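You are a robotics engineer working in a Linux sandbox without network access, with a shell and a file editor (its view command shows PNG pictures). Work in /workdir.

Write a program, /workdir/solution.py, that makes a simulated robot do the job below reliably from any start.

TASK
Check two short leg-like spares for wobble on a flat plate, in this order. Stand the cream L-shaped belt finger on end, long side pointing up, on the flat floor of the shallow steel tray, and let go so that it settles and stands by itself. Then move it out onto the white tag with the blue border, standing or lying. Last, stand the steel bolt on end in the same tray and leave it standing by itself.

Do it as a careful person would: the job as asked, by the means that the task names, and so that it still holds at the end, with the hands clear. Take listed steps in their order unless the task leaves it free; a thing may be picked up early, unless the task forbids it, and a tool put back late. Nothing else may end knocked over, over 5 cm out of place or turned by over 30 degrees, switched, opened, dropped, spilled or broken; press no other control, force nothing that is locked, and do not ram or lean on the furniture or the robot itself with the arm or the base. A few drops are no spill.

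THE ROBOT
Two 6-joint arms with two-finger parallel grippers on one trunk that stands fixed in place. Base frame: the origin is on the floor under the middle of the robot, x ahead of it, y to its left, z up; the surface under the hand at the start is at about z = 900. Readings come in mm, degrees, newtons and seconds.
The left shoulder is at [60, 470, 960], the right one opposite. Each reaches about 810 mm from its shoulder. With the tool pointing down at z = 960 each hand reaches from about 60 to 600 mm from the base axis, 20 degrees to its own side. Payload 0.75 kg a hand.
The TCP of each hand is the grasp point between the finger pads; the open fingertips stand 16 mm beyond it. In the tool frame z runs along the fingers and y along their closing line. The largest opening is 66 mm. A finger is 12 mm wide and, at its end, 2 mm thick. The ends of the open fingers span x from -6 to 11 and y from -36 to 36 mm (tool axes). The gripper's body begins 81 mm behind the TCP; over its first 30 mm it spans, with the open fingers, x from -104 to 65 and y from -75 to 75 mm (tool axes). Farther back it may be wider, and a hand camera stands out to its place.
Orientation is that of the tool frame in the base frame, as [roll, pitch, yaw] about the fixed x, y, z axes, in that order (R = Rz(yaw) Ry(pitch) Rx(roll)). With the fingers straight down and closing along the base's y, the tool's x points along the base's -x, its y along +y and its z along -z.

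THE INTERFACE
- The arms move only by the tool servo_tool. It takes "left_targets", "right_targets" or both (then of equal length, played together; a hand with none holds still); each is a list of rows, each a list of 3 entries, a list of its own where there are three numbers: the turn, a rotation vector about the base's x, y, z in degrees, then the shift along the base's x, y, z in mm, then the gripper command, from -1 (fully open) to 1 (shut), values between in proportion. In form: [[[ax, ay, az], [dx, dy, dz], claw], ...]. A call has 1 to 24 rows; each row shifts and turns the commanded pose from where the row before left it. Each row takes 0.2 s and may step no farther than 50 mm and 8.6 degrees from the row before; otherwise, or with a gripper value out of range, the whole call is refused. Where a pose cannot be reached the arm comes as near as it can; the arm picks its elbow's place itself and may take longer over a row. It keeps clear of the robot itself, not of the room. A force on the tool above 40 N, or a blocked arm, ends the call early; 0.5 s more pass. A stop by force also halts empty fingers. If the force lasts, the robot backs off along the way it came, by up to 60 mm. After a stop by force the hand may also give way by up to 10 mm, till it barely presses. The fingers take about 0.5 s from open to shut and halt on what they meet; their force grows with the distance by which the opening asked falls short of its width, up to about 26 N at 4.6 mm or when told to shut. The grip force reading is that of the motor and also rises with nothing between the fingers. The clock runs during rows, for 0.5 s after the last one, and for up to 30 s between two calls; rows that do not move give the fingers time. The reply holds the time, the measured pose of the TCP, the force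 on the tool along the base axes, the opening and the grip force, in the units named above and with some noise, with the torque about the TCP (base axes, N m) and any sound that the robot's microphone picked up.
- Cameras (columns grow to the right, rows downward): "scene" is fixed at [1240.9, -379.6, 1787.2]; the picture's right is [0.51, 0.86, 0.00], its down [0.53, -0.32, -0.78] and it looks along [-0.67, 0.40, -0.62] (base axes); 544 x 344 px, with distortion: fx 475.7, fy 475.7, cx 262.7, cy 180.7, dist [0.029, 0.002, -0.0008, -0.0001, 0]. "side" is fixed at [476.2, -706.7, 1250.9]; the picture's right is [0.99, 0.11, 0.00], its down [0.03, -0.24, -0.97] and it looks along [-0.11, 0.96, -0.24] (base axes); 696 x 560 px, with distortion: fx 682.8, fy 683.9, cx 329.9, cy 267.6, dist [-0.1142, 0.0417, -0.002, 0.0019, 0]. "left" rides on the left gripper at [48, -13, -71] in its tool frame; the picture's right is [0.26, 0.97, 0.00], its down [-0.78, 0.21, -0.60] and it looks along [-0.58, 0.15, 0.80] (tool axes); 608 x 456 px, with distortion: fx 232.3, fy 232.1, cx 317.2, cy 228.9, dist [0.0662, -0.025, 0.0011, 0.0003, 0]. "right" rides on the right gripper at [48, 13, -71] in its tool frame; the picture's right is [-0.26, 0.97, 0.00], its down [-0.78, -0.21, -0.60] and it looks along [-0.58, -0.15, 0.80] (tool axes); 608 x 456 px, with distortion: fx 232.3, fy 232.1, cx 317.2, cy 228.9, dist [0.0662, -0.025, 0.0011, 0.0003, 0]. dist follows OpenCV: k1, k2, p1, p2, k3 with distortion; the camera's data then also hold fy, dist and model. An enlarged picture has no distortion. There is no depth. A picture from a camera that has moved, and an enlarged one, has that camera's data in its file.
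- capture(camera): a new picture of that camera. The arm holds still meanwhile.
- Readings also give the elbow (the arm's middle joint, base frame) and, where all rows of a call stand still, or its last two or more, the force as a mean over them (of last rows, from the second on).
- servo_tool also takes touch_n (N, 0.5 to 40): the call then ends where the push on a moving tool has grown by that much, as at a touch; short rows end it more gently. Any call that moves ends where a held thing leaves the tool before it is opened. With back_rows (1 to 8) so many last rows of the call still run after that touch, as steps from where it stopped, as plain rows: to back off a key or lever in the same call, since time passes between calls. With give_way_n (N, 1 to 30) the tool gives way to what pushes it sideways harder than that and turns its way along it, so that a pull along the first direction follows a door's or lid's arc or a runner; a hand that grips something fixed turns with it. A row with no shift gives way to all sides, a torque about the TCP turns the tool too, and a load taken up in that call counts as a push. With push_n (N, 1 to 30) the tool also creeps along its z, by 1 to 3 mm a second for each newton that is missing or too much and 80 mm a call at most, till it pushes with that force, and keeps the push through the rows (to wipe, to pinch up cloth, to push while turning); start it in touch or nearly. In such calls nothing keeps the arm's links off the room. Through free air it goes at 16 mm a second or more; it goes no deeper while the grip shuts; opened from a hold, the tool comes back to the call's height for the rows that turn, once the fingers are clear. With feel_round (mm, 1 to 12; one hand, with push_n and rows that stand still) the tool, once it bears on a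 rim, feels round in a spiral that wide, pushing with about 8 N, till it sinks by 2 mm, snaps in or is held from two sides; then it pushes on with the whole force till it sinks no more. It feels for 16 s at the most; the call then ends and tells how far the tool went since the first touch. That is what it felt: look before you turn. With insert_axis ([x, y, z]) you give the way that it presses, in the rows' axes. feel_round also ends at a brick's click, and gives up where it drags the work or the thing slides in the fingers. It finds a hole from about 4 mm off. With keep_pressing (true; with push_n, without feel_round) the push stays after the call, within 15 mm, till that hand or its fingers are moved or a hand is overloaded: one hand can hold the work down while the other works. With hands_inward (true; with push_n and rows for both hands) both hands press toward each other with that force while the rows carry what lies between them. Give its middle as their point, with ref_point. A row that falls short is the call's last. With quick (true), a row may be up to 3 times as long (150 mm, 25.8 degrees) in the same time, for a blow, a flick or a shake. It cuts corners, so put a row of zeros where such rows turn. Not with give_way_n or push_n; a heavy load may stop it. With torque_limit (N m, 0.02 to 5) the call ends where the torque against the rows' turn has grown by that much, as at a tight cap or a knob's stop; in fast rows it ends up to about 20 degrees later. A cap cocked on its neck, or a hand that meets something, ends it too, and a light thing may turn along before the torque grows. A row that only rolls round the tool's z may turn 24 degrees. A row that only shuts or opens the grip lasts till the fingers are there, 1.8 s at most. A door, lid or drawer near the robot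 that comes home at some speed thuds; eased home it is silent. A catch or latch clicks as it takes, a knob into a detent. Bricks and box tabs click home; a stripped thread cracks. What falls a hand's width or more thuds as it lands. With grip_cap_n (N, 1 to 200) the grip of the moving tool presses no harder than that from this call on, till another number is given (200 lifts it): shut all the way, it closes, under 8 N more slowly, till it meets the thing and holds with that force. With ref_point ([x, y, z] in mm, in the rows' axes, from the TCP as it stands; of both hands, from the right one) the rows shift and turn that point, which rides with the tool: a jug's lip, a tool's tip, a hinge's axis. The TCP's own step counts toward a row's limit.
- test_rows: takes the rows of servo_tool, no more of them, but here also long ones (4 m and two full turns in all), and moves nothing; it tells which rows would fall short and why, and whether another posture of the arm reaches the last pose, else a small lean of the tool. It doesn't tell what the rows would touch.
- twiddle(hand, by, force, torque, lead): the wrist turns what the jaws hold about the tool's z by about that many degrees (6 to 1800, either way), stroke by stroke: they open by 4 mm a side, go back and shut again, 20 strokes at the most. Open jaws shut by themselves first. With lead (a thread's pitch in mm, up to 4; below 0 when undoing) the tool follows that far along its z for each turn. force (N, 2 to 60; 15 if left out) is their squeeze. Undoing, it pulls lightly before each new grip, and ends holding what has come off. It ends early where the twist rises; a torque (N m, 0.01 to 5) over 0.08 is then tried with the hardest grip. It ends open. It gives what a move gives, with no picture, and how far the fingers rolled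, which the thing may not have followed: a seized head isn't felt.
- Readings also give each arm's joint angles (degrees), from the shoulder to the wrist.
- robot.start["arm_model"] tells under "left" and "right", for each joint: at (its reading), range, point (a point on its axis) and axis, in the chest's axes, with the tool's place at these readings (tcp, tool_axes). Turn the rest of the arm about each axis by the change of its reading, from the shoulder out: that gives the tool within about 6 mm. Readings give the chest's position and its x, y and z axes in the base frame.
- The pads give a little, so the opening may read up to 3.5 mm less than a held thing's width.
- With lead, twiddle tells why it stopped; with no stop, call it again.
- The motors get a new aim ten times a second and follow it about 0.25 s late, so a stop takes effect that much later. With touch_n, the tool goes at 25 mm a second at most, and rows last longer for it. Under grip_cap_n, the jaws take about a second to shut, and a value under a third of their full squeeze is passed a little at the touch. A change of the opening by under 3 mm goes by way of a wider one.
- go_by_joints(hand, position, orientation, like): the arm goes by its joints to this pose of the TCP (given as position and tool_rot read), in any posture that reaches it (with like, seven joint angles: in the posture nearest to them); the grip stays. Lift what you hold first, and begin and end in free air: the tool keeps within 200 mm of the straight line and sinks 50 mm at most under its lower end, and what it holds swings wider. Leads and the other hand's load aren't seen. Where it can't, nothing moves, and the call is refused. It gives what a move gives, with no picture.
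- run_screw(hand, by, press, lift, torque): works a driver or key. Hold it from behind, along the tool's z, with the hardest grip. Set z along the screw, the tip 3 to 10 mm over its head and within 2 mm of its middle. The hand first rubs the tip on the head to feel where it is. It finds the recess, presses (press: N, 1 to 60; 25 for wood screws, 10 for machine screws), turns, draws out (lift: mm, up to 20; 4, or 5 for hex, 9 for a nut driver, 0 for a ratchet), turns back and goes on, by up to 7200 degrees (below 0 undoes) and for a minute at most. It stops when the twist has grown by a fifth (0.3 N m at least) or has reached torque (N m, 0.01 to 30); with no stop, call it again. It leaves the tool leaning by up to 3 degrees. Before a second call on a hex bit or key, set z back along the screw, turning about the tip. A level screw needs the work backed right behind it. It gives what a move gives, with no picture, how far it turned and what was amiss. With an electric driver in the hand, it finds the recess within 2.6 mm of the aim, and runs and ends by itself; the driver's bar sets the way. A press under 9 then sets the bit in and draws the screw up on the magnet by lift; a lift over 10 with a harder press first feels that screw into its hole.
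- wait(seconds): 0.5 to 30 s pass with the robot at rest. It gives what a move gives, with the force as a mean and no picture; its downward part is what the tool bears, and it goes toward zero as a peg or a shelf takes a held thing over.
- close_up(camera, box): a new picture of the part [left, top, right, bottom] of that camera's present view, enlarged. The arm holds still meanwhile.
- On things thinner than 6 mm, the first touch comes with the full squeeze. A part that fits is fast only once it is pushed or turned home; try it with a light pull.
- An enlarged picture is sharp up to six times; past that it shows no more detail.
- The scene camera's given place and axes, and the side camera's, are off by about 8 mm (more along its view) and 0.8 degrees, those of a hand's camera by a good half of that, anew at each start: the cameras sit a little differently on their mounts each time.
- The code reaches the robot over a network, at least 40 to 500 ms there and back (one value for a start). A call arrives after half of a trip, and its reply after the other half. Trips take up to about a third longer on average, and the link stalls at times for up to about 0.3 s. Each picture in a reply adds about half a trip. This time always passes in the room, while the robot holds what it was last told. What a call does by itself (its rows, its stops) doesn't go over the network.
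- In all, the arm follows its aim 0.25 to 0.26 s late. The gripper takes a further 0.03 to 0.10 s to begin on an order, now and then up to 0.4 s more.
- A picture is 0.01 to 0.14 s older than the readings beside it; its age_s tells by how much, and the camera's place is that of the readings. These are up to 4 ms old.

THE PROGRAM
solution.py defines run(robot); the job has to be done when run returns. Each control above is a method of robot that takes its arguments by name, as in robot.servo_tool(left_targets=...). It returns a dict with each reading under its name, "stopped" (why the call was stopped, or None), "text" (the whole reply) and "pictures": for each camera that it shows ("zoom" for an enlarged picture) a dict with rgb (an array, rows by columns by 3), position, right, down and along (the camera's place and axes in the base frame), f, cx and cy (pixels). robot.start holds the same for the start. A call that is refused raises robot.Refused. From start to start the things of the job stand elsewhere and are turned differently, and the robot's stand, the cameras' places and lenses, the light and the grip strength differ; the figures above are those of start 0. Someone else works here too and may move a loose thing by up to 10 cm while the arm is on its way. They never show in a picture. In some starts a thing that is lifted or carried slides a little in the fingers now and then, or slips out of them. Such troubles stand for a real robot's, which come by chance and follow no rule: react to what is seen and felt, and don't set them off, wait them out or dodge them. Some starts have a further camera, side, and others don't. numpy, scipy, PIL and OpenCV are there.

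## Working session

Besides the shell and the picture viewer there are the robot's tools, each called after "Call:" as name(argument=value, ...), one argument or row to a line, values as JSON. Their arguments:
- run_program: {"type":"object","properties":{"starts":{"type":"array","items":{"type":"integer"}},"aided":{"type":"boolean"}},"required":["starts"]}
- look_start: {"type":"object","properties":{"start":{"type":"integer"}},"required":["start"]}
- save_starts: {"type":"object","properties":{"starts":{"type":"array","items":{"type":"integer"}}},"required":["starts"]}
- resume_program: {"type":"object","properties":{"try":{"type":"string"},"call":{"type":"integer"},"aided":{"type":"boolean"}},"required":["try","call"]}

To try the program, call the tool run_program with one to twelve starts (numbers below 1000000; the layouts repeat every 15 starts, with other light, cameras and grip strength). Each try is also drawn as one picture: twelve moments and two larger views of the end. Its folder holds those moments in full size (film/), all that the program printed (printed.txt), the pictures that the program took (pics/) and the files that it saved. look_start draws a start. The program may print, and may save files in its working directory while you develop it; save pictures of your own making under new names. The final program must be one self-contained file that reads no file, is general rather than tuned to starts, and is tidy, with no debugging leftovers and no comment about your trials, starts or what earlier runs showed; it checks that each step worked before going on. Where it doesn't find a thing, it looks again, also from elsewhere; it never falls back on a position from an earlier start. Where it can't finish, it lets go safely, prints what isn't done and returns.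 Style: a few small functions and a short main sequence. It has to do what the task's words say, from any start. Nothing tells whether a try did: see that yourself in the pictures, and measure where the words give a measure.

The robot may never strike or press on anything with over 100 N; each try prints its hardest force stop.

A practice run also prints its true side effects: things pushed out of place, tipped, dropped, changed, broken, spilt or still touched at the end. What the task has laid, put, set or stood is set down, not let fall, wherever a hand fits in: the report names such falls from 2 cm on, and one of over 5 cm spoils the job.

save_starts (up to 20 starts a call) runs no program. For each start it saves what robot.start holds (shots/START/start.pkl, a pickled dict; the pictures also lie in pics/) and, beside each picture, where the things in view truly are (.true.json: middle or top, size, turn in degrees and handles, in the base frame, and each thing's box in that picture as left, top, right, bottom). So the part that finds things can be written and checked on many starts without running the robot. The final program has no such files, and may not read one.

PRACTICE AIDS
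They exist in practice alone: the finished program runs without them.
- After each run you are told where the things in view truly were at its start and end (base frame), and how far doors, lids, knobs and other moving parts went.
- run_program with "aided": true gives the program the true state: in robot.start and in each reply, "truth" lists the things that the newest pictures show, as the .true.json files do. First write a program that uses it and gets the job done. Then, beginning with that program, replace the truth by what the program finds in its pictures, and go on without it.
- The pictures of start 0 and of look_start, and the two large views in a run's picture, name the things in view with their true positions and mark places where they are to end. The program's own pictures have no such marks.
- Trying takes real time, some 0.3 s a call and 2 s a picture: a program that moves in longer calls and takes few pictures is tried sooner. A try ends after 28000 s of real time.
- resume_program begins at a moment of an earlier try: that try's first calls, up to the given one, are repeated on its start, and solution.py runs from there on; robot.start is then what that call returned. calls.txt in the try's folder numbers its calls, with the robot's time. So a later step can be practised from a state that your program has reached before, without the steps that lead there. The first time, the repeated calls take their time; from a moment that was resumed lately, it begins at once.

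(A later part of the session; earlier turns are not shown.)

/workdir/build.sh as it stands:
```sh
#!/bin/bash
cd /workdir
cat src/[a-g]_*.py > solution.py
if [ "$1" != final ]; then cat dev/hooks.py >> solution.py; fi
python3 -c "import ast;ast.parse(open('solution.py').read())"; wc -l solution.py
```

```bash
cd /workdir && cat src/d_arm.py src/e_bench.py
```

```text
# ---------------------------------------------------------------- arms

UPPER_ARM, FOREARM, HAND, CRANK = 305.94, 300.0, 200.0, 11.31
LIMITS = np.array([[-175, -104, 2, -175, -105, -175], [175, 70, 178, 175, 126, 175]])
PLAY = np.array([0.14, 1.3, 0.4, 0.35, 0.45, 0.25])        # how far a joint's aim must lead it to move it
SAG = 0.003                                                 # how far the shoulder gives for each mm of reach
SHOULDER = np.eye(6)[1]
OPEN, SHUT, EMPTY = 66, 0, 1.5


def leaning(yaw, tilt):
    """The tool pointing down, then leant by tilt so that it points toward yaw with its camera underneath."""
    return spin(Z, yaw) @ spin(Y, 180 - tilt)


def upward(hand):
    """The direction nearest to up in which the hand can move without the jaws shifting sideways."""
    return unit(Z - hand[2, 1] * hand[:3, 1])


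class Arm:
    """One arm: its kinematics, its moves, and what its hand camera sees."""

    def __init__(self, robot, name, side):
        self.robot, self.name, self.side = robot, name, side
        self.shoulder = np.array([60, 470 * side, 960])
        self.parking = pose(leaning(20 * side, 0), [200, 560 * side, 1150])
        self.slack, self.opening, self.part, self.held, self.mount = np.zeros(6), OPEN, None, None, None
        self.read(robot.start)

    def read(self, reply):
        turn = Rotation.from_euler("xyz", reply[f"{self.name}_tool_rot"], degrees=True)
        self.pose = pose(turn.as_matrix(), reply[f"{self.name}_position"])
        self.bend = np.copysign(1, reply[f"{self.name}_joint angles"][5])
        self.joints = self.solve(self.pose, self.bend)
        self.gap = reply[f"{self.name}_finger_gap"]

    def forward(self, q):
        waist = spin(Z, q[0])
        forearm = waist @ spin(Y, q[1] + q[2] - 90)
        tool = forearm @ spin(X, q[3]) @ spin(Y, q[4]) @ spin(X, q[5]) @ spin(Y, 90)
        elbow = self.shoulder + waist @ spin(Y, q[1] + CRANK) @ Z * UPPER_ARM
        return pose(tool, elbow + forearm @ X * FOREARM + tool @ Z * HAND)

    def wrist(self, hand):
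        return apply(hand, -HAND * Z) - self.shoulder

    def solve(self, hand, bend=1):
        wrist = self.wrist(hand)
        span, yaw, rise = length(wrist), heading(*wrist[:2]), 90 - angle(wrist, Z)
        shoulder = 90 - rise - CRANK - arccos((UPPER_ARM ** 2 + span ** 2 - FOREARM ** 2) / (2 * UPPER_ARM * span))
        dip = arccos((FOREARM ** 2 + span ** 2 - UPPER_ARM ** 2) / (2 * FOREARM * span)) - rise
        m = (spin(Z, yaw) @ spin(Y, dip)).T @ hand[:3, :3] @ spin(Y, -90)
        return np.array([yaw, shoulder, dip + 90 - shoulder, heading(-bend * m[2, 0], bend * m[1, 0]),
                         bend * arccos(m[0, 0]), heading(bend * m[0, 2], bend * m[0, 1])])

    def strain(self, hand):
        """How awkward the pose is. With the elbow near straight, its friction reads as a force and stops the arm."""
        q = self.solve(hand)
        if q[2] < 36 or hand[2, 2] > -0.25 or np.any(q < LIMITS[0] + 12) or np.any(q > LIMITS[1] - 12):
            return np.inf
        return (max(72 - q[2], 0) / 7) ** 2 + (max(30 - q[4], 0) / 8) ** 2 + (q[3] ** 2 + q[5] ** 2) / 200 ** 2

    def send(self, steps, **options):
        rows = [[list(map(float, turn)), list(map(float, shift)), 1 - self.opening / 33] for turn, shift in steps]
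        for begin in range(0, len(rows), 24):
            reply = self.robot.servo_tool(**{f"{self.name}_targets": rows[begin:begin + 24]}, **options)
            self.read(reply)
            if reply["stopped"]:
                self.slack = PLAY * SHOULDER        # the aim is now the measured pose, so the arm will sag from it
                raise Setback(f"the {self.name} arm was stopped: {reply['stopped']}")

    def follow(self, path, pace):
        """Run along a joint path, easing in and out and making up for the joints' play and sag."""
        aims = []
        for before, after in zip([self.joints, self.joints, *path], [self.joints, *path]):
            self.slack = np.clip(self.slack + 6 * (after - before), -PLAY, PLAY)
            reach = length((self.forward(after)[:3, 3] - self.shoulder)[:2])
            aims.append(after + self.slack - SAG * reach * SHOULDER)
        along = np.cumsum([0] + [max(length(turn) / 7, length(shift) / 40, 1e-6) for turn, shift in self.steps(aims)])
        marks = along[-1] * (1 - np.cos(np.linspace(0, np.pi, int(1.6 * along[-1] / pace) + 3))) / 2
        self.send(self.steps(np.transpose([np.interp(marks, along, joint) for joint in np.transpose(aims)])))

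    def steps(self, path):
        poses = [self.forward(q) for q in path]
        return [(turn_between(a, b), b[:3, 3] - a[:3, 3]) for a, b in zip(poses, poses[1:])]

    def glide(self, target, passes=1, pace=0.35):
        """Go straight to the target; further passes correct what the soft joints leave over."""
        for _ in range(passes):
            start = self.pose
            turn, shift = turn_between(start, target), target[:3, 3] - start[:3, 3]
            if length(turn) < 1.2 and length(shift * [1, 1, 0.6]) < 3:
                return
            path = np.array([self.solve(pose(spin(turn, s) @ start[:3, :3], start[:3, 3] + s * shift), self.bend)
                             for s in np.linspace(0, 1, 12)])
            self.follow(np.clip(np.unwrap(path, period=360, axis=0)[1:], *LIMITS), pace)

    def grip(self, opening):
        self.opening = opening
        self.send(np.zeros((1, 2, 3)))

    def touch_down(self, lowest, way=-Z):
        """Creep down until the hand, or what it holds, bears lightly on something."""
        while self.pose[2, 3] > lowest:
            height, before = self.pose[2, 3], self.joints
            self.send(np.zeros((7, 2, 3)), push_n=3, insert_axis=way.tolist())
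            self.slack = np.clip(self.slack + 6 * (self.joints - before), -PLAY, PLAY)
            if height - self.pose[2, 3] < 1 and self.slack[1] > 0:
                return
            self.slack[1] = PLAY[1]
        raise Setback("nothing was felt underneath")

    def calibrate(self):
        """Find how the camera truly sits on the hand from where the open jaws appear."""
        nominal = pose(spin(Z, 90 - 14.83 * self.side) @ spin(X, -36.64), [47.2, -12.9 * self.side, -72.6])
        view = look(self.robot, self.name, nominal, block((-16, 22), (-52, 52), (0, 20)))
        line = np.arange(-16, 17, 2.0)
        places = [pose(position=depth * nominal[:3, 2]) for depth in range(-24, 25, 3)]
        score, place = view.fits(Thing("jaws", jaws(round(self.gap)), None), places,
                                 block(line, line, [0]) @ nominal[:3, :3].T, [6, 6, 6, 0.2, 0.2, 0.2])[0]
        if score < 0.5:
            raise Setback(f"the {self.name} hand's camera does not show its jaws clearly")
        self.mount = inverse(place) @ nominal

    def view(self, points, screens=()):
        if self.mount is None:
            self.calibrate()
        screens = [(jaws(round(self.gap)), self.pose), *screens]
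        return look(self.robot, self.name, self.pose @ self.mount, points, screens)

    def view_past_load(self, points):
        return self.view(points, [(self.part.shape, self.pose @ self.held)] if self.part else [])

    def spot(self, thing, guess, reach):
        """The thing's pose as seen from the hand, which takes out the errors in the hand's own readings."""
        view = self.view_past_load(around(thing.shape, guess, reach + 8))
        line = np.linspace(-reach, reach, 31)
        places = [turned(guess, spin(Z, yaw), apply(guess, thing.shape.middle)) for yaw in range(-15, 16, 5)]
        fits = view and view.fits(thing, places, block(line, line, range(-14, 15, 7)), [20, 20, 15, 4, 4, 8])
        if not fits or fits[0][0] < 0.36:
            raise Setback(f"the {thing.name} is not where it was seen")
        return fits[0][1]

    def check_hold(self, screens=()):
        """Make sure that the part is still between the jaws, and see whether it has slid."""
        if self.gap < EMPTY:
            raise Setback(f"the {self.part.name} has slipped out of the hand")
        shape, guess, axes = self.part.shape, self.pose @ self.held, self.pose[:3, :3]
        view, line, spread = self.view(around(shape, guess, 18), screens), np.arange(-12, 13, 2.0), [8, 1.5, 8, 2, 8, 2]
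        places = [turned(guess, spin(axes[:, 1], a), apply(self.pose, PINCH)) for a in range(-30, 31, 5)]
        fits = view.fits(self.part, places, block(line, [0], line) @ axes.T, spread, axes)
        fits += view.fits(self.part, [guess], np.zeros((1, 3)), spread, axes)
        slides = [length(apply(place, shape.corners) - apply(guess, shape.corners)).mean() for _, place in fits]
        score, place = fits[np.argmax([score - min(slide / 80, 0.15) for (score, _), slide in zip(fits, slides)])]
        if score < 0.28:
            raise Setback(f"the {self.part.name} is not seen in the hand")
        self.held = inverse(self.pose) @ place

# ---------------------------------------------------------------- the bench

TILES = block((420, 630), (-300, -100, 100, 300), [BENCH])
NEAR, WIDE = 30, 125        # how far round a place a close and a wide search reach
FAIR, SURE = 0.46, 0.56     # the belief in a sighting that will do, and that ends the search


class Bench:
    """Where the things are, as the room's cameras show them, and what stands in the arms' way."""

    def __init__(self, robot):
        self.robot = robot
        self.arms = [Arm(robot, "left", 1), Arm(robot, "right", -1)]
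        self.places = {}
        self.clutter, self.front = np.empty((0, 3)), None
        self.offset, self.errors = np.zeros(3), [np.zeros(3)]

    def holder(self):
        return next((arm for arm in self.arms if arm.part), None)

    def centre(self, thing):
        return apply(self.places[thing.name], thing.shape.middle)

    def room_view(self, name, points):
        camera = camera_pose(self.robot.start["pictures"][name])
        return look(self.robot, name, shifted(camera, self.offset * (name == "scene")), points)

    def align(self, thing, seen):
        """The scene camera sits a little off: move all that it showed by what the hands mostly find."""
        self.errors.append(self.offset + (apply(seen, thing.shape.middle) - self.centre(thing)) * [1, 1, 0])
        change = np.median(self.errors, axis=0) - self.offset
        self.offset, self.clutter, self.front = self.offset + change, self.clutter + change, self.front + change[0]
        self.places = {name: shifted(place, change) for name, place in self.places.items()}

    def viewers(self, near, hands_first):
        """Ways to look at some points: by each camera in the room, and from a hand held high above."""
        rooms = [name for name in ("scene", "side") if name in self.robot.start["pictures"]]
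        arms = [self.holder()] if self.holder() else sorted(self.arms, key=lambda arm: length(arm.shoulder - near))
        for eye in arms + rooms if hands_first else rooms + arms:
            self.park()
            if eye in rooms:
                yield partial(self.room_view, eye)
            else:
                way = (near - eye.shoulder) * [1, 1, 0]
                above = eye.shoulder + unit(way) * min(length(way) - 110, 430) + 150 * Z
                self.travel(eye, pose(leaning(heading(*way[:2]), 0), above))
                yield eye.view_past_load

    def last_seen(self, thing):
        return next((self.centre(t) for t in (thing, TRAY) if t.name in self.places), TILES.mean(0))

    def belief(self, thing, score, place):
        """A fit's score, raised where the thing last was or nothing can be mistaken for it, and nil in clutter."""
        middle, last = apply(place, thing.shape.middle), self.places.get(thing.name)
        unmoved = (last is not None and length(middle - self.centre(thing)) < 20
                   and angle(place[:3, 2], last[:3, 2]) < 15)
        tallest = self.clutter[length((self.clutter - middle)[:, :2]) < 22, 2].max(initial=0) - BENCH
        if score < 0.36 or (tallest > 60 and not unmoved):
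            return 0
        return score + (0.2 if unmoved else 0.1 * (self.front is not None and middle[0] > self.front and tallest < 0))

    def search(self, viewer, thing, centre, reach, looks=4):
        """Sightings within reach of the centre, as belief and pose; only a close look centred on the thing counts."""
        shape, side = thing.shape, reach + thing.shape.radius
        view = viewer(centre * [1, 1, 0] + block((-side, side), (-side, side), (BENCH, BENCH + shape.corners.max())))
        if view is None:
            return
        if not thing.spots and TRAY.name in self.places:
            view.screens.append((RIM, self.places[TRAY.name]))
            for site in (TRAY, TAG):
                if site.name in self.places:
                    view.ignore(site.shape, self.places[site.name])
        fits = view.search(thing, thing.rests, centre, reach)
        if thing.leans and reach == NEAR and self.front is not None:
            fits += [(score - 0.04, place) for score, place in view.search(thing, thing.leans, centre, reach, 4)]
        score, place = max(fits, key=first)
        middle = apply(place, shape.middle)
        if reach == NEAR and length((middle - centre)[:2]) < 20:
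            yield self.belief(thing, score, place), place
        elif score > 0.22 and looks > 1:
            others = [apply(p, shape.middle) for s, p in fits if s > 0.22 and reach == WIDE]
            for hint in [middle] + [other for other in others if length(other - middle) > NEAR][:1]:
                yield from self.search(viewer, thing, hint, NEAR, looks - 1)

    def find(self, viewer, thing):
        """Look where the thing last was, then all over the bench until sure of it, and note the best sighting."""
        near, best = self.last_seen(thing), (FAIR, None)
        areas = [(near, NEAR), (near, WIDE)] if thing.name in self.places else []
        areas += [(tile, WIDE) for tile in sorted(TILES, key=lambda tile: length(tile - near))]
        for sighting in (sighting for area in areas for sighting in self.search(viewer, thing, *area)):
            best = max(best, sighting, key=first)
            if best[0] > SURE:
                break
        if best[1] is not None:
            self.places[thing.name] = best[1]
        return best[1] is not None

    def survey(self, things, hands_first=False):
        """Find the things with the hands out of the way, all by one camera if that can be."""
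        missing = {thing.name for thing in things}
        for viewer in self.viewers(self.last_seen(things[-1]), hands_first):
            missing -= {thing.name for thing in things if self.find(viewer, thing)}
            if not missing:
                return self.park()
        raise Setback(f"the {' and the '.join(missing)} cannot be seen")

    def open_air(self, view, columns, doubt):
        """Which points the view shows bare bench through; doubt is how many degrees its aim may be off."""
        floor = columns[0][view.shows(columns[0]) & (length(columns[0] - self.centre(TRAY)) < 250)]
        if len(floor) < 30:
            return np.zeros(columns.shape[:2], bool)
        level = np.percentile(view.sample(view.light, view.project(floor)), 70)
        bare = (view.light > 0.67 * level) & (np.abs(view.tint) < 0.04)
        bare = (bare | (view.light > 0.97 * level)).astype(np.uint8)
        for thing in (TRAY, TAG, FINGER, BOLT):
            outline = view.project(around(thing.shape, self.places[thing.name], 5 + 8 * doubt)).astype(np.int32)
            cv2.fillConvexPoly(bare, cv2.convexHull(outline), 1)
        bare = cv2.morphologyEx(cv2.medianBlur(bare, 5), cv2.MORPH_OPEN, np.ones((9, 9), np.uint8))
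        depth = cv2.distanceTransform(bare, cv2.DIST_L2, 3) - 0.5 - np.radians(doubt) * view.picture["f"]
        return np.array([view.shows(layer) & (view.sample(depth, view.project(layer)) > 0) for layer in columns])

    def map_clutter(self):
        """Count as taken each column over a spot where no bare bench shows, up to where some shows past it."""
        xs, ys = np.arange(200, 820, 14), np.arange(-560, 561, 14)
        columns = np.array([block(xs, ys, [BENCH + z]) for z in range(0, 175, 14)])
        hand_views = [arm.view(columns[0]) for arm in self.arms]
        self.survey([TRAY, TAG, FINGER, BOLT])
        view, tray = self.room_view("scene", columns[0]), self.centre(TRAY)
        free, beyond = self.open_air(view, columns, 0), ~np.array([view.shows(layer) for layer in columns])
        for view in filter(None, hand_views):
            free |= beyond & self.open_air(view, columns, 3)
        ahead = free[0].reshape(len(xs), -1)[:, np.abs(ys - tray[1]) < 200].mean(1) > 0.85
        edge = xs[np.flatnonzero(~ahead & (xs < tray[0] - 60)).max(initial=0)]
        self.front = max(edge + 50, tray[0] - 125)
        self.clutter = columns[~np.logical_or.accumulate(free) & (columns[..., 0] > self.front + 10)] + 7 * Z

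    def obstacles(self, but=None):
        things = [t for t in (TRAY, FINGER, BOLT) if t.name in self.places and t is not but]
        return np.vstack([self.clutter] + [apply(self.places[t.name], t.shape.points[::2]) for t in things])

    def travel(self, arm, target):
        """Go by the joints, raising the shoulder only as far as it takes to pass over everything."""
        points = self.obstacles(but=arm.part)
        shapes = [(BODY, np.eye(4)), (jaws(round(arm.gap)), np.eye(4))]
        if arm.part:
            shapes.append((arm.part.shape, arm.held))

        def clear(q):
            hand = shifted(arm.forward(q), -16 * Z)
            return all(min(shape.height(hand @ at), shape.distance(hand @ at, points)) > 16 for shape, at in shapes)

        path = np.linspace(arm.joints, arm.solve(target), 30)
        lifts = maximum_filter1d([next((a for a in range(40) if clear(q - a * SHOULDER)), 40) for q in path], 3)
        lifts = (lifts - np.abs(np.arange(30) - np.arange(30)[:, None])).max(1)
        arm.follow([*(path - lifts[:, None] * SHOULDER), path[-1]], pace=0.6 if arm.part else 1)

    def park(self):
        for arm in self.arms:
            if not arm.part and length(arm.pose[:3, 3] - arm.parking[:3, 3]) > 60:
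                self.travel(arm, arm.parking)

    def shows_done(self, part, site):
        """Whether the part stands in the tray, or rests well within the tag."""
        local = inverse(self.places[site.name]) @ self.places[part.name]
        corners = apply(local, part.shape.corners)
        upright = angle(local[:3, 2], Z) < 10
        footprint = corners[corners[:, 2] < corners[:, 2].min() + 8] if upright else corners
        inside = np.all(np.abs(footprint[:, :2]) < site.shape.corners.max(0)[:2])
        return inside and (upright or site is TAG)
```

```bash
cd /workdir && cat src/f_plan.py src/g_steps.py
```

```text
# ---------------------------------------------------------------- planning

DETOUR = 8      # the cost of laying a part down to take it again another way
RISKY = 50      # moves that cost this much are not made
PLAIN = 3.5     # a part on the clear bench needs no pinch with a greater handicap
RUN_UP = 14     # how far from a part the jaws come down to push it

# Where a part can be pinched: a handicap, the point, the width there, the headings that the hand may point in,
# and how far the jaws' line is banked. The later ones are for a part that lies against or across the tray's rim.
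HOLDS = {
    FINGER.name: [(handicap + 2 * (width < 8), (3, 0, z), width, yaws, 0) for handicap, z in ((0, 56), (7, 78), (7, 26))
                  for width, yaws in ((24, (0, 180)), (6, (90, 270)))] + [(7, (22, 0, 3), 6, (90, 180, 270), 90)],
    BOLT.name: [(handicap, (0, 0, z), 9.6, range(0, 360, 12), 0) for handicap, z in ((0, 44), (6, 52), (6, 20))]
    + [(9, (0, 0, 28.75), 57.5, range(0, 360, 90), 90)]}
Pick = namedtuple("Pick", "arm held width opening")


def pinches(part):
    """Each way to pinch the part, in columns: handicap, width, opening and the hand's pose in the part's frame."""
    rows = []
    for handicap, point, width, yaws, bank in HOLDS[part.name]:
        for yaw, tilt, roll in product(yaws, (36, 48, 54, 60, 66, 90, 105, 120, 135), (0, 180)):
            grasp = pose(spin(Z, yaw) @ spin(X, bank) @ leaning(0, tilt) @ spin(Z, roll), point) @ pose(position=-PINCH)
            if jaws(width + 6).distance(grasp, part.shape.points) > 1.5:
                rows += [(handicap + tight, width, min(round(width + play), OPEN), grasp)
                         for tight, play in ((0, 22), (5, 10))]
    return [np.array(column) for column in zip(*rows)]


def backed(hand, by=75):
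    """The hand drawn back from a pose: upward if it leans over its camera's far side, else along the fingers."""
    return shifted(hand, by * (upward(hand) if hand[2, 0] > 0.1 else -hand[:3, 2]))


def lookout(hand):
    """Where the hand waits, and looks, before it sets something down at that pose."""
    return shifted(hand, 42 * Z - 60 * hand[:3, 2] * [1, 1, 0])


class Planner:
    """Chooses arm, grasp and goal by the least strain and the most room."""

    def __init__(self, bench, part, site):
        self.bench, self.part, self.points = bench, part, bench.obstacles(but=part)
        self.pinches, self.finishes, self.onward, self.goals = pinches(part), {}, {}, []
        for spot, yaw in product(site.spots, range(0, 360, 10)):
            place = part.shape.resting(spin(Z, yaw), apply(bench.places[site.name], spot))
            self.goals.append((length(spot[:2]) / 12, shifted(place, spot[2] * Z)))

    def cost(self, arm, hand, approach, opening, limit=np.inf):
        """What it costs to bring the hand to that pose; infinite as soon as it is known to pass the limit."""
        strain, height = arm.strain(hand), BODY.height(hand)
        if strain >= limit or height < 10:
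            return np.inf
        strain = max(strain, arm.strain(approach(hand)))
        if strain >= limit:
            return np.inf
        room = min(BODY.distance(hand, self.points), BODY.distance(approach(hand), self.points), height)
        play = bite(opening).distance(hand, self.points)
        lacks = np.maximum([(28 - room) / 8, (14 - room) / 3, (20 - height) / 2, (6 - play) / 1.4], 0)
        cost = strain + lacks @ lacks
        return cost if cost < RISKY else np.inf

    def put(self, arm, held, places, limit=np.inf, onward=lambda place: 0):
        """The cheapest of the places to put the part, so held: the whole cost and the part's pose there."""
        best = limit, None
        for extra, place in places:
            if extra < best[0]:
                cost = extra + self.cost(arm, place @ inverse(held), lookout, 40, best[0] - extra)
                if cost < best[0] and cost + onward(place) < best[0]:
                    best = cost + onward(place), place
        return best

    def finish(self, arm, held):
        key = arm.name, tuple(np.round(held / [0.05, 0.05, 0.05, 4]).ravel())
        if key not in self.finishes:
            self.finishes[key] = self.put(arm, held, self.goals)
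        return self.finishes[key]

    def picks(self, place):
        """The pinches from above that are level enough for both pads to reach the part, by rising handicap."""
        handicaps, widths, openings, grasps = self.pinches
        hands = place @ grasps
        banks, heights = np.abs(hands[:, 2, 1]), hands[:, 2] @ [*PINCH, 1] - BENCH
        usable = np.flatnonzero((hands[:, 2, 2] < -0.3) & (banks < 0.55) & (banks * openings / 2 < heights))
        for handicap, i in sorted(zip((handicaps + 20 * banks)[usable], usable)):
            hand = shifted(hands[i], upward(hands[i]) * max(-tip_height(hands[i], openings[i]), 0))
            for arm in self.bench.arms:
                yield handicap, Pick(arm, inverse(hand) @ place, widths[i], openings[i])

    def take(self, place, pick, limit=np.inf):
        return self.cost(pick.arm, place @ inverse(pick.held), backed, pick.opening, limit)

    def direct(self, place, oddest):
        """The cheapest pick that lets the part be stood on the site without changing grip."""
        best = 2 * RISKY, None
        for handicap, pick in self.picks(place):
            if handicap >= min(best[0], oddest):
                break
            cost = handicap + self.take(place, pick, best[0] - handicap)
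            if cost < best[0]:
                best = min(best, (cost + self.finish(pick.arm, pick.held)[0], pick), key=first)
        return best

    def regrip(self, place):
        if place.tobytes() not in self.onward:
            self.onward[place.tobytes()] = self.direct(place, PLAIN)[0]
        return self.onward[place.tobytes()]

    def spare_places(self):
        """Ways to leave the part on the clear bench not far from where it was, the nearest first."""
        shape, near = self.part.shape, self.bench.centre(self.part)
        taken = np.vstack([self.points, apply(self.bench.places[TRAY.name], TRAY.spots)])[:, :2]
        spots = [s for s in near + block(range(-180, 181, 30), range(-270, 271, 30), [0])
                 if s[0] > self.bench.front + shape.radius and length(taken - s[:2]).min() > shape.radius + 17]
        return [(DETOUR + length(spot - near) / 30, shape.resting(spin(Z, yaw) @ rest, spot))
                for spot in sorted(spots, key=lambda s: length(s - near))
                for rest in self.part.rests for yaw in range(0, 360, 15)]

    def takes(self, place):
        return sorted(((handicap + self.take(place, pick), pick) for handicap, pick in self.picks(place)), key=first)

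    def choose_pick(self):
        """Which arm is to take the part, how it is to sit in the hand and how wide the jaws are to be; or None."""
        place = self.bench.places[self.part.name]
        best = self.direct(place, np.inf)
        if best[0] > DETOUR:
            spares = self.spare_places()
            for cost, pick in self.takes(place)[:40]:
                further, spare = self.put(pick.arm, pick.held, spares, best[0] - cost, self.regrip)
                if spare is not None:
                    best = cost + further, pick
        return best[1]

    def pushers(self, place, point, way):
        """Arms, and poses in which their shut jaws stand a run-up short of pushing that point of the part that way."""
        points, clearance = apply(place, self.part.shape.points), jaws(SHUT).distance
        for arm, veer, tilt, roll in product(self.bench.arms, (-25, 0, 25), (12, 36, 48, 54), (0, 180)):
            turn = leaning(heading(*(point - arm.shoulder)[:2]) + veer, tilt) @ spin(Z, roll)
            hand = pose(turn, point - turn @ [3, 0, 16] - 100 * way)
            hand = shifted(hand, -tip_height(hand, SHUT) * Z)
            for _ in range(8):
                hand = shifted(hand, clearance(hand, points) * way)
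            if clearance(hand, points) < 0.5 and clearance(shifted(hand, -RUN_UP * way), points) > 7:
                yield arm, shifted(hand, -RUN_UP * way)

    def choose_push(self):
        """For a part that cannot be gripped where it lies: an arm, its pose, and a stroke after which it can."""
        shape, place, best = self.part.shape, self.bench.places[self.part.name], (2 * RISKY, None)
        for along, yaw, far in product((-0.7, 0, 0.7), range(0, 360, 30), (35, 60)):
            lever, way = along * shape.middle[2] * place[:3, 2], spin(Z, yaw) @ X
            point, stroke = apply(place, shape.middle * Z) + lever, (RUN_UP + far) * way
            swing = np.degrees(np.cross(lever, way)[2] / (lever @ lever + shape.radius ** 2 / 4))
            path = [shifted(turned(place, spin(Z, gone * swing), point), gone * way) for gone in (15, far - 15, far)]
            onward = far / 20 + min(map(first, self.takes(path[-1])), default=np.inf)
            if onward < best[0] and all(shape.distance(passed, self.points) > 4 for passed in path):
                for arm, hand in self.pushers(place, point, way):
                    cost = max(self.cost(arm, end, backed, SHUT) for end in (hand, shifted(hand, stroke)))
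                    best = min(best, (onward + cost, (arm, hand, stroke)), key=first)
        if best[1] is None:
            raise Setback(f"there is no safe way to take the {self.part.name}")
        return best[1]

    def choose_goal(self, arm):
        """Where the held part is to go, and whether that is on the site."""
        cost, goal = self.finish(arm, arm.held)
        spare = self.put(arm, arm.held, self.spare_places(), cost, self.regrip)[1] if cost > DETOUR else None
        if spare is None and goal is None:
            raise Setback(f"there is no safe way to set the {self.part.name} down")
        return (goal, True) if spare is None else (spare, False)

# ---------------------------------------------------------------- the steps

HEEL_FIRST = pose(spin(Y, -1.5))        # a part dropped back from its toe could rock over its heel
TRIES = 14
STEPS = [(FINGER, TRAY), (FINGER, TAG), (BOLT, TRAY)]


def approach(bench, arm, part, grasp):
    """Bring the open hand near that pose on the part; gives the part's pose as corrected by a first look."""
    place, point = bench.places[part.name], apply(grasp, PINCH)
    arm.opening = OPEN
    bench.travel(arm, backed(place @ grasp))
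    arm.glide(backed(place @ grasp))
    seen = arm.spot(part, place, 45)
    bench.align(part, seen)
    guess = shifted(place, apply(seen, point) - apply(place, point))
    if length((guess - place)[:2, 3]) > 40:
        raise Setback(f"the {part.name} has moved")
    return guess


def push(bench, part, arm, hand, stroke):
    """Slide the part along the bench with the shut jaws."""
    grasp = inverse(bench.places[part.name]) @ hand
    hand = approach(bench, arm, part, grasp) @ grasp
    arm.grip(SHUT)
    arm.glide(shifted(hand, 14 * Z), passes=2)
    arm.touch_down(hand[2, 3] - 15)
    arm.glide(shifted(arm.pose, stroke + Z), passes=3, pace=0.15)
    arm.glide(shifted(arm.pose, 35 * Z - 10 * unit(stroke)))
    arm.grip(OPEN)


def pick_up(bench, part, site):
    planner = Planner(bench, part, site)
    pick = planner.choose_pick()
    if pick is None:
        push(bench, part, *planner.choose_push())
        raise Setback(f"the {part.name} had to be pushed to where it can be gripped")
    arm, held, width, opening = pick
    grasp = inverse(held)
    point, guess = apply(grasp, PINCH), approach(bench, arm, part, grasp)
    arm.glide(backed(guess @ grasp, 35))
    hand = arm.spot(part, guess, 12) @ grasp
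    height = tip_height(bench.places[part.name] @ grasp, opening)
    if height < 24:
        arm.opening = opening
        arm.glide(shifted(hand, 10 * upward(hand)), passes=2)
        if arm.pose[2, 3] > hand[2, 3] + 18:
            raise Setback(f"something is in the way above the {part.name}")
    if height < 3:
        arm.touch_down(hand[2, 3] - 15, -upward(hand))
    else:
        arm.glide(hand, passes=2)
    held = inverse(arm.pose) @ hand @ held
    arm.part, arm.held = part, shifted(held, -Y * apply(held, point)[1])
    arm.grip(SHUT)
    if not max(width - 5, EMPTY) < arm.gap < width + 0.5:
        let_go(arm)
        raise Setback(f"the jaws did not close on the {part.name} as planned")
    arm.glide(shifted(arm.pose, 32 * Z), passes=2)
    arm.check_hold()
    return arm


def set_down(bench, arm, site):
    """Stand the held part on the site, or, if it is held wrongly for that, lay it down for a new grip."""
    goal, on_site = Planner(bench, arm.part, site).choose_goal(arm)
    bench.travel(arm, lookout(goal @ inverse(arm.held)))
    arm.glide(lookout(goal @ inverse(arm.held)))
    arm.check_hold()
    bench.places[arm.part.name], screens = goal, []
    if on_site:
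        try:
            seen = arm.spot(site, bench.places[site.name], 50)
        except Setback:
            arm.glide(shifted(arm.pose, 100 * Z))
            bench.survey([site])
            raise
        goal = seen @ inverse(bench.places[site.name]) @ goal @ HEEL_FIRST
        screens = [(site.shape, shifted(seen, -4 * Z))]
        bench.align(site, seen)
    arm.glide(shifted(goal @ inverse(arm.held), 32 * Z))
    arm.check_hold()
    arm.glide(shifted(goal @ inverse(arm.held), 10 * Z), passes=3)
    arm.touch_down((goal @ inverse(arm.held))[2, 3] - 20)
    arm.check_hold(screens)
    if on_site and angle((arm.pose @ arm.held)[:3, 2], goal[:3, 2]) > 5:
        raise Setback(f"the {arm.part.name} is not upright in the hand")
    let_go(arm)


def let_go(arm):
    gap, arm.part = arm.gap, None
    for more in (4, 24):
        arm.grip(min(gap + more, OPEN))
    arm.glide(backed(arm.pose))
    arm.opening = OPEN


def recover(bench, arm, keep):
    """Lift the hand clear after a setback. What it holds is lowered and let go, unless it is seen and to be kept."""
    with suppress(Setback):
        arm.send(np.zeros((3, 2, 3)))
    if arm.part:
        part = arm.part
        if arm.gap > EMPTY and keep:
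            with suppress(Setback):
                arm.glide(shifted(arm.pose, max(25 - part.shape.height(arm.pose @ arm.held), 0) * Z))
                return arm.check_hold()
        bench.places[part.name] = part.shape.resting(np.eye(3), apply(arm.pose, PINCH))
        if arm.gap > EMPTY:
            arm.touch_down(BENCH - 20)
        let_go(arm)
    elif arm.pose[2, 3] < BENCH + 80:
        arm.glide(backed(arm.pose, 50))


def achieve(bench, part, site):
    """Look, and move the part, until the cameras show it where it belongs with the hands away."""
    setbacks, astray, troubles = 0, False, (Setback, bench.robot.Refused, ValueError, IndexError)
    for tries_left in reversed(range(TRIES)):
        try:
            if not bench.holder():
                if bench.front is None:
                    bench.map_clutter()
                bench.survey([TRAY, part] if site is TRAY else [TRAY, TAG, part], hands_first=setbacks % 3 == 2)
                if bench.shows_done(part, site) and not (astray and tries_left > 5):
                    return True
            if tries_left:
                arm = bench.holder() or pick_up(bench, part, site)
                astray = True       # should it fall on the site from here on, it is still to be set down properly
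                set_down(bench, arm, site)
                setbacks, astray = 0, False
        except troubles as setback:
            print(f"Setback: {setback}.")
            setbacks += 1
            for arm in bench.arms:
                with suppress(*troubles):
                    recover(bench, arm, keep=tries_left > 2)
    return False


def run(robot):
    bench = Bench(robot)
    for number, (part, site) in enumerate(STEPS + STEPS[1:]):       # the second round sees that it all still holds
        if not achieve(bench, part, site):
            with suppress(Setback, robot.Refused):
                bench.park()
            for part, site in STEPS[number:] or [(part, site)]:
                print(f"Not done: putting the {part.name} on the {site.name}.")
            return
    print("Done.")
```

```bash
cd /workdir && ./build.sh && cat dev/hooks.py && cat dev/tr.sh
```

```text
1128 solution.py

# ======== development logging
import pickle as _pk, time as _tm
np.set_printoptions(precision=1,suppress=True,linewidth=200)
_LOG=[]; _ST={'t':0,'truth':None,'pic':None}
def _brief(T): return '%s z%s x%s'%(T[:3,3],np.array2string(T[:3,2],precision=2),np.array2string(T[:3,0],precision=2))
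_TR=open('trace.txt','w'); _print=print
def _say(*a): _print('[%5.1f]'%_ST['t'],*a,flush=True,file=_TR)
def print(*a): _say(*a); _print('%.0f'%_ST['t'],*[str(x)[:90] for x in a])
def _wrap(owner,name,after):
    f=getattr(owner,name) if not isinstance(owner,dict) else owner[name]
    def g(*a,**k):
        t=_tm.process_time(); r=f(*a,**k); after(r,_tm.process_time()-t,*a,**k); return r
    if isinstance(owner,dict): owner[name]=g
    else: setattr(owner,name,g)
def _fits(r,dt,v,thing,places,shifts,*a,**k):
    _LOG.append(dict(kind='fit',t=_ST['t'],pic=_ST['pic'],camera=v.camera,thing=thing.name,fits=r[:4],places=places if len(places)<30 else places[:1],reach=float(np.abs(shifts).max()),shifts=shifts if len(places)<30 else None,args=(a,k),
                     screens=[(getattr(s,'_tag',None),T) for s,T in v.screens]))
    _say('  fit #%d'%_ST['pic'],thing.name,'reach %d'%np.abs(shifts).max(),' '.join('%.2f'%f[0] for f in r[:3]),_brief(r[0][1]),'%.1fs'%dt)
_wrap(View,'fits',_fits)
_j=jaws
def jaws(g):
    s=_j(g); s._tag=g; return s
for _t in (FINGER,BOLT,TRAY,TAG): _t.shape._tag=_t.name
def _err(a,T): return 'err %s %s'%(a.pose[:3,3]-T[:3,3],turn_between(T,a.pose))
_wrap(Arm,'glide',lambda r,dt,a,T,**k:_say(' glide',a.pose[:3,3],_err(a,T)))
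_wrap(Arm,'grip',lambda r,dt,a,o:_say(' grip %.0f gap %.1f'%(o,a.gap),a.pose[:3,3]))
_wrap(Arm,'touch_down',lambda r,dt,a,low,*w:_say(' touch',a.pose[:3,3],'above lowest %.1f'%(a.pose[2,3]-low)))
_wrap(Arm,'check_hold',lambda r,dt,a,*x:_say(' held',apply(inverse(a.held),PINCH),'pitch %.1f'%heading(-a.held[2,2],-a.held[0,2]),'side %.1f'%np.degrees(a.held[1,2]),'gap',a.gap))
_wrap(Arm,'spot',lambda r,dt,a,th,g,reach:_say(' spot',th.name,'moved',apply(r,th.shape.middle)-apply(g,th.shape.middle),turn_between(g,r)))
_wrap(Bench,'travel',lambda r,dt,b,a,T:_say(' travel',a.name,a.pose[:3,3],_err(a,T),'q',a.joints,'%.1fs'%dt))
_wrap(Bench,'find',lambda r,dt,b,v,th:_say('FOUND',th.name,b.centre(th),_brief(b.places[th.name])) if r else _say('MISSING',th.name))
_wrap(Bench,'map_clutter',lambda r,dt,b:(_LOG.append(dict(kind='map',clutter=b.clutter,front=b.front,places=dict(b.places),pic=_ST['pic'])),_say('MAP',len(b.clutter),b.front)))
_wrap(Planner,'__init__',lambda r,dt,p,b,part,site:_LOG.append(dict(kind='plan',t=_ST['t'],part=part.name,site=site and site.name,places=dict(b.places),offset=b.offset,front=b.front,held=[a.held if a.part else None for a in b.arms])))
_wrap(Planner,'choose_push',lambda r,dt,p:_say('PUSH',r[0].name,_brief(r[1]),r[2],'%.1fs'%dt))
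_wrap(Planner,'choose_pick',lambda r,dt,p:r and _say('PICK',p.part.name,r[0].name,'pitch %.0f'%heading(-r[1][2,2],-r[1][0,2]),'at',apply(inverse(r[1]),PINCH),'w%.0f o%.0f'%r[2:],'take %.0f'%p.take(p.bench.places[p.part.name],r),'hand',_brief(p.bench.places[p.part.name]@inverse(r[1])),'%.1fs'%dt))
_wrap(Planner,'choose_goal',lambda r,dt,p,a:_say('GOAL',r[1],_brief(r[0]),'cost %.1f'%p.cost(a,r[0]@inverse(a.held),lookout,40),'%.1fs'%dt))
class _Robot:
    def __init__(s,r): s.r=r; s.start=r.start; s.Refused=r.Refused; s.n=0
    def __getattr__(s,n):
        def f(**k):
            r=getattr(s.r,n)(**k); s.n+=1; _ST['t']=r.get('time',_ST['t'])
            e=dict(kind=n,call=s.n,t=_ST['t'],args=k,reply={a:b for a,b in r.items() if a not in('pictures','text')})
            if r.get('pictures'):
                p=dict(next(iter(r['pictures'].values()))); p['rgb']=cv2.imencode('.png',p['rgb'])[1]; e['pic']=p; _ST['pic']=len(_LOG)
            if r.get('sound') or r.get('sounds'): _say('SOUND',r.get('sound'),r.get('sounds'))
            _LOG.append(e); return r
        return f
_run=run
def run(robot):
    _LOG.append(dict(kind='start',start={k:({c:{a:b for a,b in p.items() if a!='rgb'}|{'shape':p['rgb'].shape} for c,p in v.items()} if k=='pictures' else v) for k,v in robot.start.items()}))
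    try: _run(_Robot(robot))
    finally: _pk.dump(_LOG,open('log.pkl','wb'))
#!/bin/bash
# tr.sh run from to : brief trace
awk -v a=$2 -v b=$3 '{t=substr($0,2,5)+0} t>=a&&t<=b' /workdir/runs/$1*/trace.txt | sed -E 's/ +/ /g; s/\[ /[/g; s/ [0-9.]+s$//' | cut -c1-${4:-150}
```

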